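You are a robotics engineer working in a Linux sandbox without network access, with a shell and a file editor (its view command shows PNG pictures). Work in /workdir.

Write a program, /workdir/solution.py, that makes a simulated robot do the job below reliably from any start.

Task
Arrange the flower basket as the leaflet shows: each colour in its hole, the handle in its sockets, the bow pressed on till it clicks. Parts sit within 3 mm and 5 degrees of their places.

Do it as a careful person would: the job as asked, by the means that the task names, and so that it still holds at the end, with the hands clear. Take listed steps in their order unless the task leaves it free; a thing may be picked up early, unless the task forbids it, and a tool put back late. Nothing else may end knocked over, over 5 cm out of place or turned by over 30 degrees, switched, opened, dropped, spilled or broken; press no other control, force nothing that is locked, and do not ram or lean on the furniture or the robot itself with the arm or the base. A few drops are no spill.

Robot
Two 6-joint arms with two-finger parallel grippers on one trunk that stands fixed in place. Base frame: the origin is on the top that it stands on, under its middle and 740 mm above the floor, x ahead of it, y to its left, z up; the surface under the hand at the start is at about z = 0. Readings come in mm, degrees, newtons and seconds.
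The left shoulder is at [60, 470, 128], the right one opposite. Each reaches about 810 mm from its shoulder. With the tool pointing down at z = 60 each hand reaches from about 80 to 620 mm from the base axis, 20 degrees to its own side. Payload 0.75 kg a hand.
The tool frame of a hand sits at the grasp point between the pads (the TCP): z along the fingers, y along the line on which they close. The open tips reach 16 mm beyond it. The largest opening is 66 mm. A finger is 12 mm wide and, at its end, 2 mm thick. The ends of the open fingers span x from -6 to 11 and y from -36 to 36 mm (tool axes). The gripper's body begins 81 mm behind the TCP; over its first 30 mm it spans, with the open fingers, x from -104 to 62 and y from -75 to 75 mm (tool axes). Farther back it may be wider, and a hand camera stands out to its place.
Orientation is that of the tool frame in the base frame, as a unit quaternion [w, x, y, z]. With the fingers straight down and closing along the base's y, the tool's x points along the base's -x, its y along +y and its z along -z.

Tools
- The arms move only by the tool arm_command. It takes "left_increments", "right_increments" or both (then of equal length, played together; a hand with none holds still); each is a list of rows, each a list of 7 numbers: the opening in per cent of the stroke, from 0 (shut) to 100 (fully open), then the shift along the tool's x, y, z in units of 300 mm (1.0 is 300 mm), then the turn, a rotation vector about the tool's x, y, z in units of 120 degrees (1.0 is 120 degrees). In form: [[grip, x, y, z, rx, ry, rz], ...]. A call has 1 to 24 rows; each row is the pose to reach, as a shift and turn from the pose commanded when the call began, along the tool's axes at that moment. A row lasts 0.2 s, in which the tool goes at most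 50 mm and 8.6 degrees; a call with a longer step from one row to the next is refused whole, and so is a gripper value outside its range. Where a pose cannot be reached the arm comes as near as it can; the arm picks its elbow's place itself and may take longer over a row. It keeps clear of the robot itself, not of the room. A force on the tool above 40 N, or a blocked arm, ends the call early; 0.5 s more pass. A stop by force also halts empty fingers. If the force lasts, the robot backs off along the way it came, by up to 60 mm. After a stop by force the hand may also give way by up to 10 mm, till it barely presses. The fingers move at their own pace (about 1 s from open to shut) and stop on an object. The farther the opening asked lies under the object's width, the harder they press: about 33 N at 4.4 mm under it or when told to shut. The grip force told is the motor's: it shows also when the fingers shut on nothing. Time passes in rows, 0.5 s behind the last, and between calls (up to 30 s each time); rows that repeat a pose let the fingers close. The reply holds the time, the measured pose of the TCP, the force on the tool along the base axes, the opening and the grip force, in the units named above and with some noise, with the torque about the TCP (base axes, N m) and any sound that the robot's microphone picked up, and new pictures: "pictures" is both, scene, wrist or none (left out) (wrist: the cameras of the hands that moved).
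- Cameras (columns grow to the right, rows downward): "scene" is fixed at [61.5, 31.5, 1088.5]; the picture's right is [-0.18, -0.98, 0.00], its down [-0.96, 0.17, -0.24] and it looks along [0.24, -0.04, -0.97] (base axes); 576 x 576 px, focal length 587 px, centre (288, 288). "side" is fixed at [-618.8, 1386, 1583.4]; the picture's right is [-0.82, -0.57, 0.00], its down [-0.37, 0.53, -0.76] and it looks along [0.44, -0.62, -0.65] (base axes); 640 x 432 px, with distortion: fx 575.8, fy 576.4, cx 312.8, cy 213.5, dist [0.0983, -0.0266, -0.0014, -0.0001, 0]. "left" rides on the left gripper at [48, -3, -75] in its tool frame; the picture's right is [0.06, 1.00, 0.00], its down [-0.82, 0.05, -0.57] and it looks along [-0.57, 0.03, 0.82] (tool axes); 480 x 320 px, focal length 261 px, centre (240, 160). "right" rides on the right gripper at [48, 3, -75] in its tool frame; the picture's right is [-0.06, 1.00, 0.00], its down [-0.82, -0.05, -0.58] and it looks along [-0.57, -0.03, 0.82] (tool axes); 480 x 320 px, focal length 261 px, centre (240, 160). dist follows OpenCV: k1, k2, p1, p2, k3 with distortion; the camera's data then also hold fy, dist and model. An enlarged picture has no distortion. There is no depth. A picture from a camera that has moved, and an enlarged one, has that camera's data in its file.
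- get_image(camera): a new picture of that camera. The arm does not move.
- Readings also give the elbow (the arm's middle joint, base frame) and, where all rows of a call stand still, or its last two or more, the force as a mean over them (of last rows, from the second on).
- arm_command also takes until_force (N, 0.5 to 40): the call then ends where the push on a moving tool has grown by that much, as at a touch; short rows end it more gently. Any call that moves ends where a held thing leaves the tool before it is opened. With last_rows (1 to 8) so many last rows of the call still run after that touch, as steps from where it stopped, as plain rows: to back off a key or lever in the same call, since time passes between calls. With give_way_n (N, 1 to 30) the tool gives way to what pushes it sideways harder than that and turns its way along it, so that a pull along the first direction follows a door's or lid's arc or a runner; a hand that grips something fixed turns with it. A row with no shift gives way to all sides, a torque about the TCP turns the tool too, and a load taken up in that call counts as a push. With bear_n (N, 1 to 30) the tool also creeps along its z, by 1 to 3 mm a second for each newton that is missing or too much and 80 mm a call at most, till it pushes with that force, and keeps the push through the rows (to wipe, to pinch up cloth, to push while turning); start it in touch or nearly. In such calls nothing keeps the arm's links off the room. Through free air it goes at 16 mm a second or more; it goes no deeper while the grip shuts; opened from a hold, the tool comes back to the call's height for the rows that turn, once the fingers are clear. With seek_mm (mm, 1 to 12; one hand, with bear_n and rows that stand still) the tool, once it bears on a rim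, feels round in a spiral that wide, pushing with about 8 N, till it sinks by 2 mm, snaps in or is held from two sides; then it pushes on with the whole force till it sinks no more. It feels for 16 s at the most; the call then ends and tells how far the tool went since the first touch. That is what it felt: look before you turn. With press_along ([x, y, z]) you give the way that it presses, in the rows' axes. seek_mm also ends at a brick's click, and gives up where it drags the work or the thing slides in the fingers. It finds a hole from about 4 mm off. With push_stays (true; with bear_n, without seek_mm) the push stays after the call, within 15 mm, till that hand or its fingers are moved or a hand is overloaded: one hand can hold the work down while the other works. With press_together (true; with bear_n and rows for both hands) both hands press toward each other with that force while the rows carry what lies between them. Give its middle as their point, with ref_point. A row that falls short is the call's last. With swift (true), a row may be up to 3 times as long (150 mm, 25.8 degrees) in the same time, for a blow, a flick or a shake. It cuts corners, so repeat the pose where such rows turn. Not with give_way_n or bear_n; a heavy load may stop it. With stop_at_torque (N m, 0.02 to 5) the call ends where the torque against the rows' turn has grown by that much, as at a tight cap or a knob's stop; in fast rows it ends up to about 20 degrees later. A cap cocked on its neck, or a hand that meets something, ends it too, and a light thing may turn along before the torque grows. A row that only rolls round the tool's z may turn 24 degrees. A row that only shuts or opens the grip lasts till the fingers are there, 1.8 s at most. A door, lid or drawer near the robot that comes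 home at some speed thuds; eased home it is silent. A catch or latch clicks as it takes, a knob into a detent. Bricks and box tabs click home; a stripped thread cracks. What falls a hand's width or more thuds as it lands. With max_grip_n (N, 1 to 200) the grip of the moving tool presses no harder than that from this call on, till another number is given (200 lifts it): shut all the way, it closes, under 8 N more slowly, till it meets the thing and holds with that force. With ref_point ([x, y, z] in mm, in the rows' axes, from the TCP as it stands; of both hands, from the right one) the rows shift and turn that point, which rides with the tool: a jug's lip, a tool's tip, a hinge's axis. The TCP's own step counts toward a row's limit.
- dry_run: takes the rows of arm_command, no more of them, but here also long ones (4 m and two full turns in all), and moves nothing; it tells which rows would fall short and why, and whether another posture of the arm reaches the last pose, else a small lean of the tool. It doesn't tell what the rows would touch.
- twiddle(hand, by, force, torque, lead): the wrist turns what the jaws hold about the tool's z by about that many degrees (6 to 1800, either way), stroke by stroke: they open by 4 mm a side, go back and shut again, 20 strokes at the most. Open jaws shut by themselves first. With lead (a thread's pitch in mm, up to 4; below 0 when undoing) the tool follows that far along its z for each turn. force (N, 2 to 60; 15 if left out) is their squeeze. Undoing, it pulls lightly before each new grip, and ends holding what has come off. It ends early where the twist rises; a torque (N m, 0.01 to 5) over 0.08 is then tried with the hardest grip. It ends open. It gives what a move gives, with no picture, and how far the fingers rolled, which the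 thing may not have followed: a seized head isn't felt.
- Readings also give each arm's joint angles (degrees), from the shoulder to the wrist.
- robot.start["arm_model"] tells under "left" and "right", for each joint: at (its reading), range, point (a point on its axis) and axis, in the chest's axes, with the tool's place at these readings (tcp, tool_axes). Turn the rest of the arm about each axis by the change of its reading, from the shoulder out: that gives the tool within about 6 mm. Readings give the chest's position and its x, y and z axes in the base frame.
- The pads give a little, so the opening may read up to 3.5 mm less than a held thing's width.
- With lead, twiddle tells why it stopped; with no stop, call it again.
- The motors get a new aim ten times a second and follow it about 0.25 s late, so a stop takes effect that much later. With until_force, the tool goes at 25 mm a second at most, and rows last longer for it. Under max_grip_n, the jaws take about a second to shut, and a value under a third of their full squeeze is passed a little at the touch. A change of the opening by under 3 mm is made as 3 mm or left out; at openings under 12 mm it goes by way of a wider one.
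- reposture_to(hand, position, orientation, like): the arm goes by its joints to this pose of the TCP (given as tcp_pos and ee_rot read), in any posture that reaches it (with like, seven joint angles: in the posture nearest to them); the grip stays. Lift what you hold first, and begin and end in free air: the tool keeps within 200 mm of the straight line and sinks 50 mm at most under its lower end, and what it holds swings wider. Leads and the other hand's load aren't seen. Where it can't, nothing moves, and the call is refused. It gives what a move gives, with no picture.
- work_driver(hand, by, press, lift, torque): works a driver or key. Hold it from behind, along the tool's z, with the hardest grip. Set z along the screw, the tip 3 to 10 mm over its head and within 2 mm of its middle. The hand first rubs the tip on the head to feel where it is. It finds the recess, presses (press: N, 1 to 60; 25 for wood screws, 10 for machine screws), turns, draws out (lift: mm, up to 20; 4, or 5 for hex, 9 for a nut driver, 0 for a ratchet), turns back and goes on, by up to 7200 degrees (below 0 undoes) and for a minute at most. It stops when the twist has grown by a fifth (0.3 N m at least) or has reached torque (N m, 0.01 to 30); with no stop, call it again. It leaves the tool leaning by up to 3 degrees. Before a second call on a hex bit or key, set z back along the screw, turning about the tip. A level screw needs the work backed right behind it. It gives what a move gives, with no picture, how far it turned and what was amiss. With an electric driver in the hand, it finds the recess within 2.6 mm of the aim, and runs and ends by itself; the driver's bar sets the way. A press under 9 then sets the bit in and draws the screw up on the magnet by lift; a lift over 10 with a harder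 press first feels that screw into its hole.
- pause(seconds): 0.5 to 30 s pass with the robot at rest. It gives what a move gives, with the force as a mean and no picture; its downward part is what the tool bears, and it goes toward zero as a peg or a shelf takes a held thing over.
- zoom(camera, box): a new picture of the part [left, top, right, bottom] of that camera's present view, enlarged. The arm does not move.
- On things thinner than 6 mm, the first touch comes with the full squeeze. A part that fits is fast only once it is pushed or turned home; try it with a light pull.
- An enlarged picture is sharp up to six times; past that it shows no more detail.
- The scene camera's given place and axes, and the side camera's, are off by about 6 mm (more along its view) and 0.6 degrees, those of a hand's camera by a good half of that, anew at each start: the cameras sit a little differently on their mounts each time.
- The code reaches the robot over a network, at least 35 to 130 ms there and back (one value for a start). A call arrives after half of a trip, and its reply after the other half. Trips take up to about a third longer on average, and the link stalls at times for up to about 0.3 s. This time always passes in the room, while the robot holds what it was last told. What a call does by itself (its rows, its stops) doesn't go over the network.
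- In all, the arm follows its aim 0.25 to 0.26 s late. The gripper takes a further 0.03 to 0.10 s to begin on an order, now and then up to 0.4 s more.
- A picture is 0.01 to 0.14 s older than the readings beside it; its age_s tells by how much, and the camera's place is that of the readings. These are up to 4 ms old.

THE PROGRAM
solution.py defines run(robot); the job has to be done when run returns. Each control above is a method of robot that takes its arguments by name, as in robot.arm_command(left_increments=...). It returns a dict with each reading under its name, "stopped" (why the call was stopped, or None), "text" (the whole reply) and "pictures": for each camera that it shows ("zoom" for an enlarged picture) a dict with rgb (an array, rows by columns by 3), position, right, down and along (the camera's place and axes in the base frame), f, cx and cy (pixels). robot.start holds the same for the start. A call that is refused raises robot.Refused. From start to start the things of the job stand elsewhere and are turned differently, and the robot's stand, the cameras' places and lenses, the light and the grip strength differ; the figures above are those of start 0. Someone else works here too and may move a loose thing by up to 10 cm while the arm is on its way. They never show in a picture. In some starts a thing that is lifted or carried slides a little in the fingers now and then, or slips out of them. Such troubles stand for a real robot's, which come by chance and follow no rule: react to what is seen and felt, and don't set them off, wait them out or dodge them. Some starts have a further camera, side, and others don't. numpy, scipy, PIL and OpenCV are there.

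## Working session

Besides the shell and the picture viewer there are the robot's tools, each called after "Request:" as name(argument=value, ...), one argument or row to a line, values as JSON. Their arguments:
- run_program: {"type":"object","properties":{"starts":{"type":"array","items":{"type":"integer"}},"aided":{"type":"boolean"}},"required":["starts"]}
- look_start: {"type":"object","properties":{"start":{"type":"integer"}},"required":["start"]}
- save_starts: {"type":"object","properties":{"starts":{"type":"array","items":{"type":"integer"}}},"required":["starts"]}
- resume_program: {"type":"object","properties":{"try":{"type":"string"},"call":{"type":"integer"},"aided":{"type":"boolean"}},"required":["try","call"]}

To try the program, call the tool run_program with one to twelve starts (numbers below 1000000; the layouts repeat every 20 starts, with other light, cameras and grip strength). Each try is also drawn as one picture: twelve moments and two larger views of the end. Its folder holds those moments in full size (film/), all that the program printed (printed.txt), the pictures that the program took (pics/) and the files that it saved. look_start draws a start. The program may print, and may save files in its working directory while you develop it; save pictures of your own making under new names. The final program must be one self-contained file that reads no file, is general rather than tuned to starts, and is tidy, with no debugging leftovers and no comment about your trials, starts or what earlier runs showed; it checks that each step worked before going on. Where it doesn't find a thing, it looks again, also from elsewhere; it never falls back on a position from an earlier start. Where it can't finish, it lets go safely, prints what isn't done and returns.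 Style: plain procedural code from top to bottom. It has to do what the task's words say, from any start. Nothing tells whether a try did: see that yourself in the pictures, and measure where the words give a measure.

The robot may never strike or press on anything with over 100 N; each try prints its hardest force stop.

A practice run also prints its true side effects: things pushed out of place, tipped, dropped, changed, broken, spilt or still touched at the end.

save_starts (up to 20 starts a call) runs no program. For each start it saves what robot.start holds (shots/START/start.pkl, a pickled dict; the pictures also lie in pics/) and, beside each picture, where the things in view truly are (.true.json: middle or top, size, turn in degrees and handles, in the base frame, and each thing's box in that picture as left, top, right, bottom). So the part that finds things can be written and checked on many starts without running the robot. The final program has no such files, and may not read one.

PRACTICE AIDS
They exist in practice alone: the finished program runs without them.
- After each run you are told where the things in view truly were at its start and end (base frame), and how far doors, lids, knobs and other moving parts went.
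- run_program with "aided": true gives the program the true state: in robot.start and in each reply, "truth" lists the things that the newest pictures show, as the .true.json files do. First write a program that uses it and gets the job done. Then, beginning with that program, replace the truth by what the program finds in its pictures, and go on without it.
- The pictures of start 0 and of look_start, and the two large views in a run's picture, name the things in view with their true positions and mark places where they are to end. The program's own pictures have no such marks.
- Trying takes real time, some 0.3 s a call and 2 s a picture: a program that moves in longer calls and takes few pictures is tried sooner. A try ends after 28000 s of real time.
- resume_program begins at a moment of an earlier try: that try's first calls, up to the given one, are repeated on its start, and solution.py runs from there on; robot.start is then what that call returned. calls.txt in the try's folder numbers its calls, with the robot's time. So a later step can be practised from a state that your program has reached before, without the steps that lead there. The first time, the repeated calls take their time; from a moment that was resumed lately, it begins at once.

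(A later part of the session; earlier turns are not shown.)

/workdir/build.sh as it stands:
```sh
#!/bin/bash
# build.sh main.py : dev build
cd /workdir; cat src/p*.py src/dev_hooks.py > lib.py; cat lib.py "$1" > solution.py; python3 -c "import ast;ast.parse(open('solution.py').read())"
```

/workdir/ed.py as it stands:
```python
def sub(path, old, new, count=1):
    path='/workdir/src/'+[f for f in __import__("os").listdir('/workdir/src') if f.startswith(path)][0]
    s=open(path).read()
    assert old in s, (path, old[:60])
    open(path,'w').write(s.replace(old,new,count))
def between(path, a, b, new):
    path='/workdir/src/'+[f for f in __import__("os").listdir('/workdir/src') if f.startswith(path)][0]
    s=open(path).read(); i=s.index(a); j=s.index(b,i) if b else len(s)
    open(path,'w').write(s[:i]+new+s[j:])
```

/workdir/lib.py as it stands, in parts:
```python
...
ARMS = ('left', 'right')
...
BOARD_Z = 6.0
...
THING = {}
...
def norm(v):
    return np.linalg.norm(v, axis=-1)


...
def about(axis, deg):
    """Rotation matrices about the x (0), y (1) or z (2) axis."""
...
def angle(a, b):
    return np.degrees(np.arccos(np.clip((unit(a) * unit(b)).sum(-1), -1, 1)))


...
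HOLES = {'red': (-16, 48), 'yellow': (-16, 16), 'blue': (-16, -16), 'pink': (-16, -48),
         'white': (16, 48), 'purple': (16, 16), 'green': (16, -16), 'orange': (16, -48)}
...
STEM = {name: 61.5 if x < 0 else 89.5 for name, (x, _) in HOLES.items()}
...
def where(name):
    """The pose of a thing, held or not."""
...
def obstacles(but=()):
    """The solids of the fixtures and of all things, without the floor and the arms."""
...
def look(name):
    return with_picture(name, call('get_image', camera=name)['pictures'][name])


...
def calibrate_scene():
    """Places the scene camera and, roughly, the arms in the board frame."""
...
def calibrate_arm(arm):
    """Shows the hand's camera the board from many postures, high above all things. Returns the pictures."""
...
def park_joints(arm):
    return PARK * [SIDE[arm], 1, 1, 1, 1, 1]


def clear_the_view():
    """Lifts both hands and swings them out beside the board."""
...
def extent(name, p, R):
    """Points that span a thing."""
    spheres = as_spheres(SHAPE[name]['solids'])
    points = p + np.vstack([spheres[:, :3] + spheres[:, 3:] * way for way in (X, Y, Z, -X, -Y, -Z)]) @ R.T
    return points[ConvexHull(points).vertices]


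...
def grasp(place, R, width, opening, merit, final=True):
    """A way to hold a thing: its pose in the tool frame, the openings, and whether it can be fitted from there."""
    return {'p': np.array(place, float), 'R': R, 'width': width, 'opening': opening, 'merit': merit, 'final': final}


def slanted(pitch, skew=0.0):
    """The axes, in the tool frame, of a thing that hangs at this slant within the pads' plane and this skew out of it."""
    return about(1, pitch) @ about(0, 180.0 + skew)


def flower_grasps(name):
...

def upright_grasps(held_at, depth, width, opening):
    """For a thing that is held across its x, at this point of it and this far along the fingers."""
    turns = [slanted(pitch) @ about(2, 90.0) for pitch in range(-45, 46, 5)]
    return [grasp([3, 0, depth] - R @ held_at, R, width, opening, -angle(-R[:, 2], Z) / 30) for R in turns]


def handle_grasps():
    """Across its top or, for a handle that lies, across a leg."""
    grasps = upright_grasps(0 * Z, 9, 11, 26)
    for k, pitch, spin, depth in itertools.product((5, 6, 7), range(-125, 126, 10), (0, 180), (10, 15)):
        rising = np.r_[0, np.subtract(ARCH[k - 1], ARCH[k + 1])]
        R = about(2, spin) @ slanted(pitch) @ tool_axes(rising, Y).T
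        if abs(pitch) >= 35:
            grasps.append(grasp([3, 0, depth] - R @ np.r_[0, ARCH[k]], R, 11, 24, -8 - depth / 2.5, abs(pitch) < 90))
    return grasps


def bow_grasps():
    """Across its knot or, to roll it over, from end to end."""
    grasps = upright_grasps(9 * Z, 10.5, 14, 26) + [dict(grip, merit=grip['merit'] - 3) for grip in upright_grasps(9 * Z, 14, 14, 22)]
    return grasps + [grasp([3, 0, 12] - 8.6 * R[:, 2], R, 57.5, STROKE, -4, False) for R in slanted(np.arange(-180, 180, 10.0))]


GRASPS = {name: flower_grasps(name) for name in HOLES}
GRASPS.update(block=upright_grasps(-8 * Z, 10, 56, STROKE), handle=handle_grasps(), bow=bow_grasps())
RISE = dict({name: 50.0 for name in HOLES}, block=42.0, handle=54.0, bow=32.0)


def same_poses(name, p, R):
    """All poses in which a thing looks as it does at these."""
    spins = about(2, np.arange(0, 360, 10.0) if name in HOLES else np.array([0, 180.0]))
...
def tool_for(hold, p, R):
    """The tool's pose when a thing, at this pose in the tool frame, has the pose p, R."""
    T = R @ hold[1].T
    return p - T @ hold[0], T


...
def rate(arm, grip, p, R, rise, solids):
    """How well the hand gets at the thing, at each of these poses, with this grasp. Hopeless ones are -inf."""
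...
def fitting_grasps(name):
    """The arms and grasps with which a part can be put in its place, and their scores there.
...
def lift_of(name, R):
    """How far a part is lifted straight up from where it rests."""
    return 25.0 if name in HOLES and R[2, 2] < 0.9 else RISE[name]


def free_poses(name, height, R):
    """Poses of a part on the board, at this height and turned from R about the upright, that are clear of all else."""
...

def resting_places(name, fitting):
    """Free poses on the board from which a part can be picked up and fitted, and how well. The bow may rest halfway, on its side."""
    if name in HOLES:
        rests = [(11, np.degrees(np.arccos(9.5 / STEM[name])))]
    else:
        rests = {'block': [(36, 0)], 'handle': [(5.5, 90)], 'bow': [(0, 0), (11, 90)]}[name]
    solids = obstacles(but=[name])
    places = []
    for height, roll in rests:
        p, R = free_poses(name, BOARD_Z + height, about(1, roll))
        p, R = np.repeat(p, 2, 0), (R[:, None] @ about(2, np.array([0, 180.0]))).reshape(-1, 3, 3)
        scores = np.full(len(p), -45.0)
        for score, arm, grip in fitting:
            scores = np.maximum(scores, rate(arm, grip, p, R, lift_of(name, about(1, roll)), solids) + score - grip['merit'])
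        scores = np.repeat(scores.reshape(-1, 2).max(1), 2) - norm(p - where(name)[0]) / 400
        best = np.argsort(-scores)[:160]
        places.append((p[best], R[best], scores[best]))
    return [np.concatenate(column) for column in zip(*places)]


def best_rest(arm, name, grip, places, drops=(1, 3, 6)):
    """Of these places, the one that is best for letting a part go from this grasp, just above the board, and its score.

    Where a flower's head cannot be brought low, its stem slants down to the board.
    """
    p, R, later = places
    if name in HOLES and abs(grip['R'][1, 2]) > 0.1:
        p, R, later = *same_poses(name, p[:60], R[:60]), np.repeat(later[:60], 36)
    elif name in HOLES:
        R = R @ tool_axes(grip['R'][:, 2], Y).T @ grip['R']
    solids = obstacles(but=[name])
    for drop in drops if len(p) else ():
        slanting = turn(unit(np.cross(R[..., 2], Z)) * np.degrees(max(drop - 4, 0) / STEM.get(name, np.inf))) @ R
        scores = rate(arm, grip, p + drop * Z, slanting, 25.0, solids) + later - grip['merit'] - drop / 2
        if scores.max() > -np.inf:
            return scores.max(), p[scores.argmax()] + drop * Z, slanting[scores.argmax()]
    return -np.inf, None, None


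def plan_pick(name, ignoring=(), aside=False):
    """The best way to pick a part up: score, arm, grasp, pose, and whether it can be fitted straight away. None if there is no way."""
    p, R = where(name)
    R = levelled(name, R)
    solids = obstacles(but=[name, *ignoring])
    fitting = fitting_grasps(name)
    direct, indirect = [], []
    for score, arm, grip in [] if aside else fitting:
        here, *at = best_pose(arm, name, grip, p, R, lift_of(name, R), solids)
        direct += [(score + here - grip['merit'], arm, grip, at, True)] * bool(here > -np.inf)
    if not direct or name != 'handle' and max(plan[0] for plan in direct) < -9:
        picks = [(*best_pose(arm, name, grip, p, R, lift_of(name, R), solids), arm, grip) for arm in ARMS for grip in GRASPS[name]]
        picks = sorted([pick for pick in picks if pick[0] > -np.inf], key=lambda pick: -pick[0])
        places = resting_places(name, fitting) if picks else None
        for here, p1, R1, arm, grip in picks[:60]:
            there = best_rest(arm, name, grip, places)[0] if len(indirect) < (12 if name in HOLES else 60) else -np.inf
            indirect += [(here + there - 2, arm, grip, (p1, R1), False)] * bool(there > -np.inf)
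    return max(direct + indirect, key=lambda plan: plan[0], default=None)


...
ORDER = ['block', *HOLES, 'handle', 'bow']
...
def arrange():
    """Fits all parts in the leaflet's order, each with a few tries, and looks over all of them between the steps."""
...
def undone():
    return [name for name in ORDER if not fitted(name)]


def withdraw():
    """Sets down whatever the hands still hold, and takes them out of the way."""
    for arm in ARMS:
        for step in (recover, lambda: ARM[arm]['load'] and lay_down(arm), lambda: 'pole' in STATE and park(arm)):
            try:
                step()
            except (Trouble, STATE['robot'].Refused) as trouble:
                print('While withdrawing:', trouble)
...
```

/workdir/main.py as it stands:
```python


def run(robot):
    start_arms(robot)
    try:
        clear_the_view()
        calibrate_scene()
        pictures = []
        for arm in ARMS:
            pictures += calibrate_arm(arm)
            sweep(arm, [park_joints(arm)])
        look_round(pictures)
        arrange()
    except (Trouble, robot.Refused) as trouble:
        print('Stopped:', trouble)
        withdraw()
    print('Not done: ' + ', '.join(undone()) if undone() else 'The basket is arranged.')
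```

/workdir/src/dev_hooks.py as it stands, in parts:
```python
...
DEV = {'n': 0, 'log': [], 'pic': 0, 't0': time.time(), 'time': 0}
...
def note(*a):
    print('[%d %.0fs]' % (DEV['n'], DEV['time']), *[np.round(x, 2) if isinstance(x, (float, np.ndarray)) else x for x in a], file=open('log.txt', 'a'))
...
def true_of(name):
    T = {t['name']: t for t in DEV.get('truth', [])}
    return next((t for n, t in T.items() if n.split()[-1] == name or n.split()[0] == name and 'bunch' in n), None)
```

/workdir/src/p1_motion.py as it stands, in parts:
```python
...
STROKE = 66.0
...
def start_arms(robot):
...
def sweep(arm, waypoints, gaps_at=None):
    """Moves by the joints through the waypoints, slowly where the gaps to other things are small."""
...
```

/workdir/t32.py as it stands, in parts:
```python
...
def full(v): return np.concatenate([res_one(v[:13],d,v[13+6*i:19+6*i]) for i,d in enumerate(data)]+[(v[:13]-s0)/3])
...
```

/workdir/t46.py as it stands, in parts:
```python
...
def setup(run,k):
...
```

```bash
cd /workdir && python3 - <<'E'
from ed import *
between('p5','def upright_grasps(','def handle_grasps','''def upright_grasps(held_at, depth, width, opening, merit=0.0, pitches=range(-45, 46, 5)):
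    """For a thing that is held across its x, at this point of it and this far along the fingers."""
    turns = [slanted(pitch) @ about(2, 90.0) for pitch in pitches]
    return [grasp([3, 0, depth] - R @ held_at, R, width, opening, merit - angle(-R[:, 2], Z) / 30, R[2, 2] < 0) for R in turns]


''')
between('p5','def bow_grasps(','RISE = ','''def bow_grasps():
    """Across its knot from above or below or, to roll it over, from end to end."""
    grasps = upright_grasps(9 * Z, 10.5, 14, 26) + upright_grasps(9 * Z, 14, 14, 22, -3)
    grasps += upright_grasps(7 * Z, 12, 14, 22, 0, range(140, 221, 20))
    for R, depth in itertools.product(slanted(np.arange(-180, 180, 7.5)), (12, 14.5)):
        grasps.append(grasp([3, 0, depth] - 8.6 * R[:, 2], R, 57.5, STROKE, 8 - depth, False))
    return grasps


GRASPS = {name: flower_grasps(name) for name in HOLES}
GRASPS.update(block=upright_grasps(-8 * Z, 10, 56, STROKE) + upright_grasps(-2 * Z, 10, 56, STROKE, -6),
              handle=handle_grasps(), bow=bow_grasps())
''')
between('p5','def resting_places(','def best_rest(','''def resting_places(name, fitting):
    """Free poses on the board from which a part can be picked up and fitted, and how well. The bow may be left partly rolled over."""
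    rolls = {'block': [0], 'handle': [90], 'bow': [0, 40, 80, 180]}.get(name) or [np.degrees(np.arccos(9.5 / STEM[name]))]
    solids = obstacles(but=[name])
    places = []
    for roll in rolls:
        lying = about(1, roll)
        p, R = free_poses(name, BOARD_Z - extent(name, 0 * Z, lying)[:, 2].min(), lying)
        p, R = np.repeat(p, 2, 0), (R[:, None] @ about(2, np.array([0, 180.0]))).reshape(-1, 3, 3)
        scores = np.full(len(p), -25 - roll / 4)
        for score, arm, grip in fitting:
            scores = np.maximum(scores, rate(arm, grip, p, R, lift_of(name, lying), solids) + score - grip['merit'])
        scores = np.repeat(scores.reshape(-1, 2).max(1), 2) - norm(p - where(name)[0]) / 400
        best = np.argsort(-scores)[:160]
        places.append((p[best], R[best], scores[best]))
    return [np.concatenate(column) for column in zip(*places)]


''')
sub('p5','''        for here, p1, R1, arm, grip in picks[:60]:
            there = best_rest(arm, name, grip, places)[0] if len(indirect) < (12 if name in HOLES else 60) else -np.inf
''','''        for here, p1, R1, arm, grip in picks[:60] if name in HOLES else picks:
            there = best_rest(arm, name, grip, places)[0] if len(indirect) < 12 or name not in HOLES else -np.inf
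''')
E
./build.sh main.py; cat > t47.py <<'E'
from t46 import *
for run,k in cases:
    name,c=setup(run,k); t0=time.time()
    if name=='handle':
        f=fitting_grasps(name)
        print([(round(float(s),1),a[0],round(float(angle(-g['R'][:,2],Z))),int(g['merit'])) for s,a,g in sorted(f,key=lambda e:-e[0]) if g['opening']==24][:40])
    plan=plan_pick(name); t1=time.time()
    if plan:
        s,arm,g,at,ready=plan
        r=None if ready else best_rest(arm,name,g,resting_places(name,fitting_grasps(name)))
        print(run,k,name,'%.1f'%s,arm,g['p'],g['width'],ready,'lean %.0f'%angle(tool_for((g['p'],g['R']),*at)[1][:,2],-Z),r and (round(r[0],1),r[1],'tilt %.0f'%angle(r[2][:,2],Z),'lean %.0f'%angle(tool_for((g['p'],g['R']),*r[1:])[1][:,2],-Z)),'%.0fs'%(t1-t0),flush=True)
    else: print(run,k,name,None)
E
python3 t47.py
```

```text
030_start0 1 bow -81.1 right [7.5  0.   6.64] 14 False lean 32 (np.float64(-72.1), array([-115., -130.,   23.]), 'tilt 180', 'lean 40') 31s
030_start3 3 bow -82.2 right [3. 0. 5.] 14 False lean 8 (np.float64(-71.7), array([-115., -230.,   23.]), 'tilt 180', 'lean 0') 28s
030_start5 1 bow -60.4 right [8.24 0.   7.68] 57.5 False lean 35 (np.float64(-50.2), array([-115.  ,    0.  ,   16.47]), 'tilt 80', 'lean 62') 30s
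030_start7 2 bow -14.7 right [ 6.29  0.   22.45] 57.5 False lean 18 (np.float64(-5.1), array([-115.,  -70.,    7.]), 'tilt 0', 'lean 23') 32s
030_start0 2 block -13.8 left [ 2.48 -0.    8.07] 56 True lean 24 None 2s
030_start7 3 block -15.2 left [ 2.32 -0.    8.12] 56 True lean 29 None 1s
[(-17.0, 'r', 36, -12), (-17.1, 'l', 46, -12), (-17.1, 'l', 36, -12), (-17.1, 'l', 36, -12), (-17.2, 'r', 46, -12), (-17.2, 'l', 46, -12), (-17.2, 'l', 36, -12), (-17.3, 'l', 55, -12), (-17.3, 'r', 36, -12), (-17.4, 'r', 46, -12), (-17.4, 'r', 55, -12), (-17.4, 'l', 46, -12), (-17.4, 'r', 46, -12), (-17.5, 'l', 36, -12), (-17.5, 'r', 36, -12), (-17.6, 'l', 46, -12), (-17.6, 'r', 46, -12), (-17.6, 'r', 36, -12), (-17.6, 'l', 36, -14), (-17.6, 'l', 55, -12), (-17.6, 'l', 46, -14), (-17.6, 'r', 55, -12), (-17.7, 'l', 46, -14), (-17.7, 'r', 36, -14), (-17.7, 'r', 46, -14), (-17.7, 'r', 46, -14), (-17.8, 'l', 36, -14), (-17.9, 'l', 36, -14), (-17.9, 'r', 36, -14), (-17.9, 'l', 46, -14), (-17.9, 'l', 46, -14), (-17.9, 'l', 55, -14), (-18.0, 'r', 55, -14), (-18.0, 'r', 46, -14), (-18.0, 'r', 46, -14), (-18.0, 'r', 36, -14), (-18.1, 'l', 36, -14), (-18.2, 'l', 55, -14), (-18.3, 'l', 55, -12), (-18.3, 'r', 55, -14)]
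030_start3 5 handle -42.1 left [-72.93 -61.87  35.35] 11 False lean 12 (np.float64(-23.6), array([ 20. , 230. ,  12.5]), 'tilt 90', 'lean 15') 4s
[(-17.3, 'r', 46, -12), (-17.4, 'r', 36, -12), (-17.5, 'r', 55, -12), (-17.5, 'r', 46, -12), (-17.6, 'l', 46, -12), (-17.6, 'l', 36, -12), (-17.7, 'r', 46, -14), (-17.7, 'l', 46, -12), (-17.7, 'r', 36, -12), (-17.7, 'r', 46, -14), (-17.8, 'r', 36, -14), (-17.8, 'l', 46, -12), (-17.8, 'l', 55, -12), (-17.8, 'l', 55, -12), (-17.8, 'l', 46, -14), (-17.8, 'l', 46, -14), (-17.8, 'l', 36, -14), (-17.8, 'l', 36, -12), (-17.9, 'l', 36, -12), (-17.9, 'l', 46, -12), (-18.0, 'l', 36, -14), (-18.0, 'l', 46, -14), (-18.0, 'r', 55, -14), (-18.0, 'l', 46, -14), (-18.0, 'l', 36, -12), (-18.0, 'r', 36, -14), (-18.0, 'r', 46, -12), (-18.0, 'l', 55, -14), (-18.1, 'r', 46, -14), (-18.1, 'r', 46, -14), (-18.1, 'r', 36, -14), (-18.1, 'l', 36, -14), (-18.1, 'r', 55, -12), (-18.2, 'r', 36, -12), (-18.2, 'r', 36, -12), (-18.2, 'r', 46, -12), (-18.3, 'l', 55, -14), (-18.3, 'l', 36, -14), (-18.4, 'r', 55, -14), (-18.5, 'r', 36, -14)]
030_start5 4 handle -42.4 left [-57.64 -50.9   43.28] 11 False lean 1 (np.float64(-24.8), array([ 20. , 230. ,  12.5]), 'tilt 90', 'lean 25') 4s
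```

```bash
cd /workdir && cat > e15.py <<'E'


ORDER[:] = ['block', 'handle', 'bow']
_pick = pick
def pick(name, arm, grip, at):
    if name not in DEV.setdefault('dropped', set()):
        DEV['dropped'].add(name)
        DEV['drop_name'] = name
        DEV['drop'] = int(DEV['random'].integers(*{'block': (25, 48), 'handle': (27, 46), 'bow': (17, 36)}[name]))
    _pick(name, arm, grip, at)

_look_round = look_round
def look_round(pictures=None):
    for name in HOLES if pictures else ():
        ORDER.append(name)
    _look_round(pictures)
    ORDER[:] = ['block', 'handle', 'bow']
    look('scene')
    for name in ORDER:
        t = true_of(name)
        note('TRUE', name, t and (t['centre'], t['yaw'], t['tilt']), name in THING and (THING[name]['p'].round(1), round(float(angle(THING[name]['R'][:, 2], Z))), THING[name]['fallen']))


def run(robot):
    start_arms(robot)
    DEV['limit'] = 2600
    DEV['random'] = np.random.default_rng(int(abs(robot.start['left_tcp_pos'][0] * 977 + robot.start['right_tcp_pos'][1] * 131)))
    try:
        clear_the_view()
        calibrate_scene()
        pictures = []
        for arm in ARMS:
            pictures += calibrate_arm(arm)
            sweep(arm, [park_joints(arm)])
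        look_round(pictures)
        arrange()
    except (Trouble, robot.Refused) as trouble:
        print('Stopped:', trouble)
        withdraw()
    print('Not done: ' + ', '.join(undone()) if undone() else 'The basket is arranged.')
E
./build.sh e15.py; cat lg
```

```text
#!/bin/bash
# lg RUN [pattern]
cat runs/$1*/log.txt | grep -v 'survey\|text: taken' | grep -E "${2:-.}" | cut -c1-${3:-230}
```

Request:
run_program(
  starts=[0,2,3,4,5,6,7,8],
  aided=true,
)

```text
start 0: the program ran to its end; ended at 593 s after 465 calls; force stops 0; side effects: none; picture: runs/031_start0/film.png
truly, at the start (base frame, mm): stem block middle [297.0, 280.0, 24.0], turned -144.0 degrees; red bud bunch middle [413.0, 392.0, 14.0], turned -99.0 degrees; yellow bud bunch middle [464.0, -331.0, 14.0], turned 45.0 degrees; blue bud bunch middle [413.0, -409.0, 12.0], turned 150.0 degrees; pink bud bunch middle [364.0, -147.0, 14.0], turned 36.0 degrees; white bud bunch middle [421.0, 225.0, 61.0], turned -90.0 degrees; purple bud bunch middle [421.0, -270.0, 61.0], turned -90.0 degrees; green bud bunch middle [419.0, 334.0, 61.0], turned -90.0 degrees; orange bud bunch middle [421.0, -160.0, 61.0], turned -90.0 degrees; basket handle middle [310.0, -245.0, 97.0], turned -90.0 degrees; ribbon bow middle [87.0, -156.0, 8.0], turned 153.0 degrees; cane flower basket middle [345.0, 5.0, 32.0], turned -90.0 degrees; grey parts board middle [345.0, 5.0, 19.0], turned -90.0 degrees; basket leaflet middle [629.0, 9.0, 133.0], turned -91.0 degrees
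truly, at the end (base frame, mm): stem block middle [345.0, 5.0, 46.0], turned 90.0 degrees; red bud bunch middle [413.0, 392.0, 14.0], turned -99.0 degrees; yellow bud bunch middle [464.0, -331.0, 14.0], turned 45.0 degrees; blue bud bunch middle [413.0, -409.0, 12.0], turned 150.0 degrees; pink bud bunch middle [364.0, -147.0, 14.0], turned 36.0 degrees; white bud bunch middle [421.0, 225.0, 61.0], turned -90.0 degrees; purple bud bunch middle [421.0, -270.0, 61.0], turned -90.0 degrees; green bud bunch middle [419.0, 334.0, 61.0], turned -90.0 degrees; orange bud bunch middle [421.0, -160.0, 61.0], turned -90.0 degrees; basket handle middle [345.0, 5.0, 113.0], turned -90.0 degrees; ribbon bow middle [345.0, 5.0, 198.0], turned -89.0 degrees
Trying again: the block slipped out of the fingers
Trying again: the handle slipped out of the fingers
Trying again: the bow slipped out of the fingers
The basket is arranged.

start 2: the program ran to its end; ended at 1029 s after 622 calls; force stops 0; side effects: none; picture: runs/031_start2/film.png
truly, at the start (base frame, mm): stem block middle [236.0, 267.0, 24.0], turned -79.0 degrees; red bud bunch middle [426.0, 270.0, 14.0], turned 144.0 degrees; yellow bud bunch middle [409.0, -386.0, 12.0], turned -133.0 degrees; blue bud bunch middle [425.0, -241.0, 16.0], turned 131.0 degrees; pink bud bunch middle [421.0, -35.0, 14.0], turned -144.0 degrees; white bud bunch middle [371.0, 225.0, 61.0], turned -90.0 degrees; purple bud bunch middle [371.0, -270.0, 61.0], turned -90.0 degrees; green bud bunch middle [369.0, 334.0, 61.0], turned -90.0 degrees; orange bud bunch middle [371.0, -160.0, 61.0], turned -90.0 degrees; basket handle middle [260.0, -245.0, 97.0], turned -90.0 degrees; ribbon bow middle [58.0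, -174.0, 8.0], turned 161.0 degrees; cane flower basket middle [295.0, 5.0, 32.0], turned -90.0 degrees; grey parts board middle [295.0, 5.0, 19.0], turned -90.0 degrees; basket leaflet middle [581.0, 38.0, 133.0], turned -91.0 degrees
truly, at the end (base frame, mm): stem block middle [295.0, 5.0, 46.0], turned -90.0 degrees; red bud bunch middle [426.0, 270.0, 14.0], turned 144.0 degrees; yellow bud bunch middle [409.0, -386.0, 12.0], turned -133.0 degrees; blue bud bunch middle [425.0, -241.0, 16.0], turned 131.0 degrees; pink bud bunch middle [421.0, -35.0, 14.0], turned -144.0 degrees; white bud bunch middle [371.0, 225.0, 61.0], turned -90.0 degrees; purple bud bunch middle [371.0, -270.0, 61.0], turned -90.0 degrees; green bud bunch middle [369.0, 334.0, 61.0], turned -90.0 degrees; orange bud bunch middle [371.0, -160.0, 61.0], turned -90.0 degrees; basket handle middle [295.0, 6.0, 113.0], turned -90.0 degrees; ribbon bow middle [295.0, 6.0, 198.0], turned 90.0 degrees
Trying again: the block is not where it was
Trying again: the block slipped out of the fingers
Trying again: the handle slipped out of the fingers
Trying again: the bow slipped out of the fingers
The basket is arranged.

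start 3: the program ran to its end; ended at 914 s after 802 calls; force stops 0; side effects: none; picture: runs/031_start3/film.png
truly, at the start (base frame, mm): stem block middle [292.0, 291.0, 24.0], turned 4.0 degrees; red bud bunch middle [499.0, 228.0, 12.0], turned -118.0 degrees; yellow bud bunch middle [345.0, -400.0, 12.0], turned 148.0 degrees; blue bud bunch middle [345.0, -328.0, 14.0], turned -179.0 degrees; pink bud bunch middle [435.0, 118.0, 14.0], turned -105.0 degrees; white bud bunch middle [421.0, 225.0, 61.0], turned -90.0 degrees; purple bud bunch middle [421.0, -270.0, 61.0], turned -90.0 degrees; green bud bunch middle [419.0, 334.0, 61.0], turned -90.0 degrees; orange bud bunch middle [421.0, -160.0, 61.0], turned -90.0 degrees; basket handle middle [310.0, -245.0, 97.0], turned -90.0 degrees; ribbon bow middle [260.0, -204.0, 14.0], turned -163.0 degrees; cane flower basket middle [345.0, 5.0, 32.0], turned -90.0 degrees; grey parts board middle [345.0, 5.0, 19.0], turned -90.0 degrees; basket leaflet middle [614.0, -103.0, 133.0], turned -89.0 degrees
truly, at the end (base frame, mm): stem block middle [346.0, 5.0, 46.0], turned -90.0 degrees; red bud bunch middle [499.0, 228.0, 12.0], turned -118.0 degrees; yellow bud bunch middle [345.0, -400.0, 12.0], turned 148.0 degrees; blue bud bunch middle [345.0, -328.0, 14.0], turned -179.0 degrees; pink bud bunch middle [435.0, 118.0, 14.0], turned -105.0 degrees; white bud bunch middle [421.0, 225.0, 61.0], turned -90.0 degrees; purple bud bunch middle [421.0, -270.0, 61.0], turned -90.0 degrees; green bud bunch middle [419.0, 334.0, 61.0], turned -90.0 degrees; orange bud bunch middle [421.0, -160.0, 61.0], turned -90.0 degrees; basket handle middle [345.0, 5.0, 113.0], turned 90.0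 degrees; ribbon bow middle [345.0, 5.0, 198.0], turned -91.0 degrees
Trying again: the block slipped out of the fingers
Trying again: the handle slipped out of the fingers
Trying again: the handle did not go in
Trying again: the bow slipped out of the fingers
The basket is arranged.

start 4: the program ran to its end; ended at 896 s after 633 calls; force stops 0; side effects: none; picture: runs/031_start4/film.png
truly, at the start (base frame, mm): stem block middle [277.0, 338.0, 24.0], turned 160.0 degrees; red bud bunch middle [319.0, 237.0, 14.0], turned -79.0 degrees; yellow bud bunch middle [360.0, -291.0, 14.0], turned -29.0 degrees; blue bud bunch middle [364.0, -362.0, 14.0], turned 38.0 degrees; pink bud bunch middle [432.0, -60.0, 14.0], turned 27.0 degrees; white bud bunch middle [421.0, 225.0, 61.0], turned -90.0 degrees; purple bud bunch middle [421.0, -270.0, 61.0], turned -90.0 degrees; green bud bunch middle [419.0, 334.0, 61.0], turned -90.0 degrees; orange bud bunch middle [421.0, -160.0, 61.0], turned -90.0 degrees; basket handle middle [310.0, -245.0, 97.0], turned -90.0 degrees; ribbon bow middle [225.0, -227.0, 14.0], turned 148.0 degrees; cane flower basket middle [345.0, 5.0, 32.0], turned -90.0 degrees; grey parts board middle [345.0, 5.0, 19.0], turned -90.0 degrees; basket leaflet middle [620.0, -12.0, 133.0], turned -90.0 degrees
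truly, at the end (base frame, mm): stem block middle [346.0, 4.0, 46.0], turned 90.0 degrees; red bud bunch middle [319.0, 237.0, 14.0], turned -79.0 degrees; yellow bud bunch middle [360.0, -291.0, 14.0], turned -29.0 degrees; blue bud bunch middle [364.0, -362.0, 14.0], turned 38.0 degrees; pink bud bunch middle [432.0, -60.0, 14.0], turned 27.0 degrees; white bud bunch middle [421.0, 225.0, 61.0], turned -90.0 degrees; purple bud bunch middle [421.0, -270.0, 61.0], turned -90.0 degrees; green bud bunch middle [419.0, 334.0, 61.0], turned -90.0 degrees; orange bud bunch middle [421.0, -160.0, 61.0], turned -90.0 degrees; basket handle middle [345.0, 5.0, 113.0], turned -90.0 degrees; ribbon bow middle [345.0, 5.0, 198.0], turned 90.0 degrees
Trying again: the block is not where it was
Trying again: the left arm was stopped on its way
Trying again: the block slipped out of the fingers
Trying again: the block slipped out of the fingers
Trying again: the handle slipped out of the fingers
Trying again: the bow slipped out of the fingers
The basket is arranged.

start 5: the program ran to its end; ended at 748 s after 568 calls; force stops 0; side effects: none; picture: runs/031_start5/film.png
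truly, at the start (base frame, mm): stem block middle [276.0, 278.0, 24.0], turned 142.0 degrees; red bud bunch middle [453.0, 404.0, 12.0], turned -19.0 degrees; yellow bud bunch middle [357.0, -305.0, 14.0], turned 119.0 degrees; blue bud bunch middle [497.0, -358.0, 12.0], turned -44.0 degrees; pink bud bunch middle [459.0, 115.0, 14.0], turned -51.0 degrees; white bud bunch middle [421.0, 225.0, 61.0], turned -90.0 degrees; purple bud bunch middle [421.0, -270.0, 61.0], turned -90.0 degrees; green bud bunch middle [419.0, 334.0, 61.0], turned -90.0 degrees; orange bud bunch middle [421.0, -160.0, 61.0], turned -90.0 degrees; basket handle middle [310.0, -245.0, 97.0], turned -90.0 degrees; ribbon bow middle [97.0, -146.0, 8.0], turned -106.0 degrees; cane flower basket middle [345.0, 5.0, 32.0], turned -90.0 degrees; grey parts board middle [345.0, 5.0, 19.0], turned -90.0 degrees; basket leaflet middle [620.0, 10.0, 133.0], turned -93.0 degrees
truly, at the end (base frame, mm): stem block middle [345.0, 5.0, 46.0], turned 90.0 degrees; red bud bunch middle [453.0, 404.0, 12.0], turned -18.0 degrees; yellow bud bunch middle [357.0, -305.0, 14.0], turned 119.0 degrees; blue bud bunch middle [497.0, -358.0, 12.0], turned -44.0 degrees; pink bud bunch middle [459.0, 115.0, 14.0], turned -51.0 degrees; white bud bunch middle [421.0, 225.0, 61.0], turned -90.0 degrees; purple bud bunch middle [421.0, -270.0, 61.0], turned -90.0 degrees; green bud bunch middle [419.0, 334.0, 61.0], turned -90.0 degrees; orange bud bunch middle [421.0, -160.0, 61.0], turned -90.0 degrees; basket handle middle [345.0, 5.0, 113.0], turned -90.0 degrees; ribbon bow middle [345.0, 5.0, 198.0], turned 91.0 degrees
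Trying again: the block slipped out of the fingers
Trying again: the handle slipped out of the fingers
Trying again: the bow is not where it was
Trying again: the bow slipped out of the fingers
The basket is arranged.

start 6: the program ran to its end; ended at 674 s after 499 calls; force stops 0; side effects: none; picture: runs/031_start6/film.png
truly, at the start (base frame, mm): stem block middle [307.0, 267.0, 24.0], turned 20.0 degrees; red bud bunch middle [481.0, 186.0, 14.0], turned 34.0 degrees; yellow bud bunch middle [484.0, -322.0, 11.0], turned 90.0 degrees; blue bud bunch middle [387.0, -446.0, 12.0], turned 131.0 degrees; pink bud bunch middle [450.0, 80.0, 14.0], turned -78.0 degrees; white bud bunch middle [421.0, 175.0, 61.0], turned -90.0 degrees; purple bud bunch middle [421.0, -320.0, 61.0], turned -90.0 degrees; green bud bunch middle [419.0, 284.0, 61.0], turned -90.0 degrees; orange bud bunch middle [421.0, -210.0, 61.0], turned -90.0 degrees; basket handle middle [310.0, -295.0, 97.0], turned -90.0 degrees; ribbon bow middle [180.0, -267.0, 10.0], turned -110.0 degrees; cane flower basket middle [345.0, -45.0, 32.0], turned -90.0 degrees; grey parts board middle [345.0, -45.0, 19.0], turned -90.0 degrees; basket leaflet middle [630.0, -45.0, 133.0], turned -90.0 degrees
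truly, at the end (base frame, mm): stem block middle [344.0, -45.0, 46.0], turned 90.0 degrees; red bud bunch middle [481.0, 186.0, 14.0], turned 34.0 degrees; yellow bud bunch middle [484.0, -322.0, 11.0], turned 90.0 degrees; blue bud bunch middle [387.0, -446.0, 12.0], turned 131.0 degrees; pink bud bunch middle [450.0, 80.0, 14.0], turned -78.0 degrees; white bud bunch middle [421.0, 175.0, 61.0], turned -90.0 degrees; purple bud bunch middle [421.0, -320.0, 61.0], turned -90.0 degrees; green bud bunch middle [419.0, 284.0, 61.0], turned -90.0 degrees; orange bud bunch middle [421.0, -210.0, 61.0], turned -90.0 degrees; basket handle middle [346.0, -45.0, 113.0], turned -90.0 degrees; ribbon bow middle [381.0, 13.0, 57.0], turned 109.0 degrees; folded teal t-shirt middle [240.0, 870.0, 31.0], turned -89.0 degrees
Trying again: the block slipped out of the fingers
Trying again: the handle slipped out of the fingers
Trying again: the bow slipped out of the fingers
Trying again: the hands cannot get at the bow
Trying again: the hands cannot get at the bow
Trying again: the hands cannot get at the bow
Trying again: the hands cannot get at the bow
Trying again: the hands cannot get at the bow
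Trying again: the hands cannot get at the bow
Trying again: the hands cannot get at the bow
Stopped: there were too many tries at the bow
Not done: bow

start 7: the program ran to its end; ended at 483 s after 357 calls; force stops 0; side effects: none; picture: runs/031_start7/film.png
truly, at the start (base frame, mm): stem block middle [277.0, 265.0, 24.0], turned 103.0 degrees; red bud bunch middle [383.0, 261.0, 14.0], turned -174.0 degrees; yellow bud bunch middle [464.0, -381.0, 14.0], turned -94.0 degrees; blue bud bunch middle [389.0, -375.0, 13.0], turned -150.0 degrees; pink bud bunch middle [382.0, -101.0, 16.0], turned -96.0 degrees; white bud bunch middle [421.0, 225.0, 61.0], turned -90.0 degrees; purple bud bunch middle [421.0, -270.0, 61.0], turned -90.0 degrees; green bud bunch middle [419.0, 334.0, 61.0], turned -90.0 degrees; orange bud bunch middle [421.0, -160.0, 61.0], turned -90.0 degrees; basket handle middle [310.0, -245.0, 97.0], turned -90.0 degrees; ribbon bow middle [151.0, -243.0, 8.0], turned -116.0 degrees; cane flower basket middle [345.0, 5.0, 32.0], turned -90.0 degrees; grey parts board middle [345.0, 5.0, 19.0], turned -90.0 degrees
truly, at the end (base frame, mm): stem block middle [345.0, 5.0, 46.0], turned 90.0 degrees; red bud bunch middle [383.0, 261.0, 14.0], turned -174.0 degrees; yellow bud bunch middle [464.0, -381.0, 14.0], turned -94.0 degrees; blue bud bunch middle [389.0, -375.0, 13.0], turned -150.0 degrees; pink bud bunch middle [382.0, -101.0, 16.0], turned -96.0 degrees; white bud bunch middle [421.0, 225.0, 61.0], turned -90.0 degrees; purple bud bunch middle [421.0, -270.0, 61.0], turned -90.0 degrees; green bud bunch middle [419.0, 334.0, 61.0], turned -90.0 degrees; orange bud bunch middle [421.0, -160.0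, 61.0], turned -90.0 degrees; basket handle middle [444.0, 2.0, 39.0], turned -95.0 degrees; ribbon bow middle [151.0, -243.0, 8.0], turned -116.0 degrees
Trying again: the block slipped out of the fingers
Trying again: the handle slipped out of the fingers
Trying again: the hands cannot get at the handle
Trying again: the hands cannot get at the handle
Trying again: the hands cannot get at the handle
Trying again: the hands cannot get at the handle
Trying again: the hands cannot get at the handle
Trying again: the hands cannot get at the handle
Trying again: the hands cannot get at the handle
Stopped: there were too many tries at the handle
Not done: handle, bow

start 8: the program ran to its end; ended at 647 s after 469 calls; force stops 0; side effects: none; picture: runs/031_start8/film.png
truly, at the start (base frame, mm): stem block middle [319.0, 329.0, 24.0], turned -176.0 degrees; red bud bunch middle [477.0, 397.0, 12.0], turned -20.0 degrees; yellow bud bunch middle [492.0, -323.0, 12.0], turned -28.0 degrees; blue bud bunch middle [549.0, -266.0, 8.0], turned -26.0 degrees; pink bud bunch middle [501.0, 113.0, 12.0], turned -78.0 degrees; white bud bunch middle [421.0, 225.0, 61.0], turned -90.0 degrees; purple bud bunch middle [421.0, -270.0, 61.0], turned -90.0 degrees; green bud bunch middle [419.0, 334.0, 61.0], turned -90.0 degrees; orange bud bunch middle [421.0, -160.0, 61.0], turned -90.0 degrees; basket handle middle [310.0, -245.0, 97.0], turned -90.0 degrees; ribbon bow middle [202.0, -229.0, 14.0], turned 177.0 degrees; cane flower basket middle [345.0, 5.0, 32.0], turned -90.0 degrees; grey parts board middle [345.0, 5.0, 19.0], turned -90.0 degrees; basket leaflet middle [630.0, 5.0, 133.0], turned -90.0 degrees
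truly, at the end (base frame, mm): stem block middle [345.0, 4.0, 46.0], turned 90.0 degrees; red bud bunch middle [477.0, 397.0, 12.0], turned -20.0 degrees; yellow bud bunch middle [492.0, -323.0, 12.0], turned -28.0 degrees; blue bud bunch middle [549.0, -266.0, 8.0], turned -26.0 degrees; pink bud bunch middle [501.0, 113.0, 12.0], turned -78.0 degrees; white bud bunch middle [421.0, 225.0, 61.0], turned -90.0 degrees; purple bud bunch middle [421.0, -270.0, 61.0], turned -90.0 degrees; green bud bunch middle [419.0, 334.0, 61.0], turned -90.0 degrees; orange bud bunch middle [421.0, -160.0, 61.0], turned -90.0 degrees; basket handle middle [345.0, 5.0, 113.0], turned -90.0 degrees; ribbon bow middle [345.0, 5.0, 198.0], turned -89.0 degrees
Trying again: the block slipped out of the fingers
Trying again: the handle slipped out of the fingers
Trying again: the bow slipped out of the fingers
The basket is arranged.
```

```bash
cd /workdir && rm -rf runs/031*/pics; for s in 0 2 3 4 5 6 7 8; do echo "== $s"; grep -E "DROP|TROUBLE|STOPPED|\] fallen|\] plan|\] lay|text:" runs/031_start$s/log.txt | cut -c1-150 | head -24; grep -A14 DROP runs/031_start$s/log.txt | grep -E "TRUE.*True\)" | cut -c1-170|head -3; done
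```

```text
== 0
[122 127s] plan block -3.35 left [ 3. -0.  2.] [ 0. -0. -1.] True
[143 157s] DROP block [-0.27  0.6  99.2 ]
[144 158s] TROUBLE the block slipped out of the fingers
[194 231s] fallen block 0.99 0.99
[213 252s] plan handle -3.11 right [3. 0. 9.] [-0.42 -0.   -0.91] True
[260 303s] DROP handle [  0.89  -2.31 205.57]
[261 304s] TROUBLE the handle slipped out of the fingers
[313 386s] fallen handle 0.72 0.72
[330 417s] plan bow -3.15 right [-0.8   0.   18.66] [ 0.42 -0.   -0.91] True
[348 440s] DROP bow [-158.15 -150.45   94.75]
[349 441s] TROUBLE the bow slipped out of the fingers
[398 513s] fallen bow 0.81 0.81
[403 523s] plan bow -8.37 right [-0.08  0.   22.46] [ 0.34 -0.   -0.94] True
[448 572s] text: heard: snap
== 2
[120 141s] TROUBLE the block is not where it was
[181 241s] plan block -3.18 left [ 3. -0.  2.] [ 0. -0. -1.] True
[231 300s] DROP block [ 0.55  1.38 75.9 ]
[232 302s] TROUBLE the block slipped out of the fingers
[284 390s] fallen block 0.98 0.98
[303 410s] plan handle -2.94 right [3. 0. 9.] [-0.34 -0.   -0.94] True
[323 440s] DROP handle [  0.95  -0.85 230.13]
[324 442s] TROUBLE the handle slipped out of the fingers
[374 518s] fallen handle 0.72 0.73
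[392 561s] plan bow -4.8 right [ 5.33  0.   19.19] [-0.26 -0.   -0.97] True
[411 593s] DROP bow [-61.98 -10.17 205.12]
[412 594s] text: heard: thud
[412 594s] TROUBLE the bow slipped out of the fingers
[461 670s] fallen bow 0.43 0.55
[466 686s] plan bow -46.04 left [-4.45  0.   16.3 ] [ 0.87 -0.   -0.5 ] False
[486 741s] lay bow [-115.   70.    7.] [0. 0. 1.]
[498 778s] plan bow -58.97 left [9.08 0.   8.42] [-0.71 -0.    0.71] False
[516 821s] lay bow [-115.     70.     16.47] [ 0.85 -0.49  0.17]
[530 866s] plan bow -44.13 left [-5.31  0.   14.23] [ 0.97 -0.   -0.26] False
[547 914s] lay bow [-115.    130.     10.35] [0.64 0.   0.77]
[559 953s] plan bow -3.26 left [-0.8   0.   18.66] [ 0.42 -0.   -0.91] True
[605 1008s] text: heard: snap
== 3
[113 128s] plan block -3.34 left [ 3. -0.  2.] [ 0. -0. -1.] True
[131 153s] DROP block [  2.28  19.35 113.14]
[132 154s] TROUBLE the block slipped out of the fingers
[181 227s] fallen block 0.31 0.94
[188 243s] plan block -3.46 left [ 3. -0.  2.] [ 0. -0. -1.] True
[257 316s] plan handle -3.48 right [3. 0. 9.] [-0.5  -0.   -0.87] True
[278 347s] DROP handle [ -1.18   1.7  238.96]
[279 348s] TROUBLE the handle slipped out of the fingers
[329 421s] fallen handle 0.34 0.87
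[334 446s] plan handle -19.16 left [ 67.39 -61.87 -35.09] [ 0.81  0.15 -0.57] True
[518 599s] TROUBLE the handle did not go in
[666 720s] plan bow -3.86 right [-1.5   0.   18.29] [ 0.5  -0.   -0.87] True
[685 748s] DROP bow [ -70.81 -188.4    68.07]
[686 749s] TROUBLE the bow slipped out of the fingers
[735 823s] fallen bow 0.83 0.82
[740 838s] plan bow -8.61 right [ 7.5   0.   21.79] [-0.5  -0.   -0.87] True
[785 892s] text: heard: snap
== 4
[110 131s] TROUBLE the block is not where it was
[169 222s] plan block -3.42 left [ 3. -0.  2.] [ 0. -0. -1.] True
[186 246s] STOPPED stopped in row 6 (left hand): the held thing left the tool; the commanded pose is now the measured one
[186 246s] text: stopped in row 6 (left hand): the held thing left the tool; the commanded pose is now the measured one
[186 246s] TROUBLE the left arm was stopped on its way
[187 247s] TROUBLE the block slipped out of the fingers
[237 321s] fallen block 0.9 0.9
[246 337s] plan block -3.31 left [ 3. -0.  2.] [ 0. -0. -1.] True
[262 360s] DROP block [-26.   311.83  68.75]
[263 361s] TROUBLE the block slipped out of the fingers
[313 435s] fallen block 0.92 0.92
[322 449s] plan block -3.29 left [ 3. -0.  2.] [ 0. -0. -1.] True
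[389 531s] plan handle -3.24 right [3. 0. 9.] [-0.5  -0.   -0.87] True
[424 574s] DROP handle [ -0.29   0.97 218.22]
[425 575s] TROUBLE the handle slipped out of the fingers
[477 660s] fallen handle 0.64 0.64
[494 702s] plan bow -5.18 right [ 6.08  0.   18.96] [-0.34 -0.   -0.94] True
[513 728s] DROP bow [-104.25 -155.88  167.97]
[514 729s] text: heard: thud
[514 729s] TROUBLE the bow slipped out of the fingers
[563 804s] fallen bow 0.84 0.84
[568 818s] plan bow -3.13 right [ 6.8   0.   18.66] [-0.42 -0.   -0.91] True
[616 874s] text: heard: snap
== 5
[141 142s] plan block -3.42 left [ 3. -0.  2.] [ 0. -0. -1.] True
[169 182s] DROP block [-0.19 -0.06 95.31]
[170 184s] TROUBLE the block slipped out of the fingers
[222 269s] fallen block 0.92 0.92
[243 298s] plan handle -3.4 right [3. 0. 9.] [-0.5  -0.   -0.87] True
[282 346s] DROP handle [ -0.55   0.54 205.62]
[283 346s] TROUBLE the handle slipped out of the fingers
[335 431s] fallen handle 0.65 0.64
[352 457s] TROUBLE the bow is not where it was
[406 538s] plan bow -4.93 right [-1.5   0.   18.29] [ 0.5  -0.   -0.87] True
[425 567s] DROP bow [-277.8  -111.29  126.12]
[426 568s] TROUBLE the bow slipped out of the fingers
[476 646s] fallen bow 0.59 0.59
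[481 658s] plan bow -3.56 right [-1.5   0.   18.29] [ 0.5  -0.   -0.87] True
[551 726s] text: heard: snap
== 6
[110 125s] plan block -4.41 left [ 5.74 -0.    2.48] [ 0.34 -0.   -0.94] True
[131 162s] DROP block [-11.16  78.42 180.74]
[132 163s] TROUBLE the block slipped out of the fingers
[181 235s] fallen block 0.36 0.56
[190 258s] plan block -5.32 left [ 5.74 -0.    2.48] [ 0.34 -0.   -0.94] True
[266 345s] plan handle -2.73 right [3. 0. 9.] [-0.26 -0.   -0.97] True
[285 370s] DROP handle [  0.24  -0.59 233.33]
[286 371s] TROUBLE the handle slipped out of the fingers
[336 443s] fallen handle 0.65 0.64
[353 487s] plan bow -6.97 right [ 5.33  0.   22.69] [-0.26 -0.   -0.97] True
[371 509s] DROP bow [  1.72   8.82 224.08]
[372 510s] text: heard: thud
[372 510s] TROUBLE the bow slipped out of the fingers
[421 582s] fallen bow 0.27 0.51
[426 598s] TROUBLE the hands cannot get at the bow
[438 609s] TROUBLE the hands cannot get at the bow
[450 620s] TROUBLE the hands cannot get at the bow
[462 632s] TROUBLE the hands cannot get at the bow
[474 644s] TROUBLE the hands cannot get at the bow
[486 656s] TROUBLE the hands cannot get at the bow
[498 667s] TROUBLE the hands cannot get at the bow
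== 7
[107 123s] plan block -3.46 left [ 3. -0.  2.] [ 0. -0. -1.] True
[127 147s] DROP block [-0.67  0.67 95.45]
[128 148s] TROUBLE the block slipped out of the fingers
[178 222s] fallen block 0.98 0.98
[198 246s] plan handle -3.35 right [3. 0. 9.] [-0.5  -0.   -0.87] True
[226 285s] DROP handle [ -2.08   1.39 222.68]
[227 286s] TROUBLE the handle slipped out of the fingers
[279 367s] fallen handle 0.35 0.86
[284 394s] TROUBLE the hands cannot get at the handle
[296 406s] TROUBLE the hands cannot get at the handle
[308 419s] TROUBLE the hands cannot get at the handle
[320 433s] TROUBLE the hands cannot get at the handle
[332 447s] TROUBLE the hands cannot get at the handle
[344 461s] TROUBLE the hands cannot get at the handle
[356 475s] TROUBLE the hands cannot get at the handle
== 8
[123 138s] plan block -3.36 left [ 3. -0.  2.] [ 0. -0. -1.] True
[153 185s] DROP block [ 0.11 -1.18 91.01]
[154 186s] TROUBLE the block slipped out of the fingers
[206 272s] fallen block 0.96 0.95
[225 294s] plan handle -3.19 right [3. 0. 9.] [-0.42 -0.   -0.91] True
[255 337s] DROP handle [ -3.79   0.07 225.46]
[256 338s] TROUBLE the handle slipped out of the fingers
[308 422s] fallen handle 0.71 0.71
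[325 458s] plan bow -3.29 right [-0.8   0.   18.66] [ 0.42 -0.   -0.91] True
[343 480s] DROP bow [ -69.88 -128.36  108.31]
[344 481s] text: heard: thud
[344 481s] TROUBLE the bow slipped out of the fingers
[393 555s] fallen bow 0.87 0.87
[398 568s] plan bow -3.19 right [ 6.8   0.   18.66] [-0.42 -0.   -0.91] True
[452 625s] text: heard: snap
```

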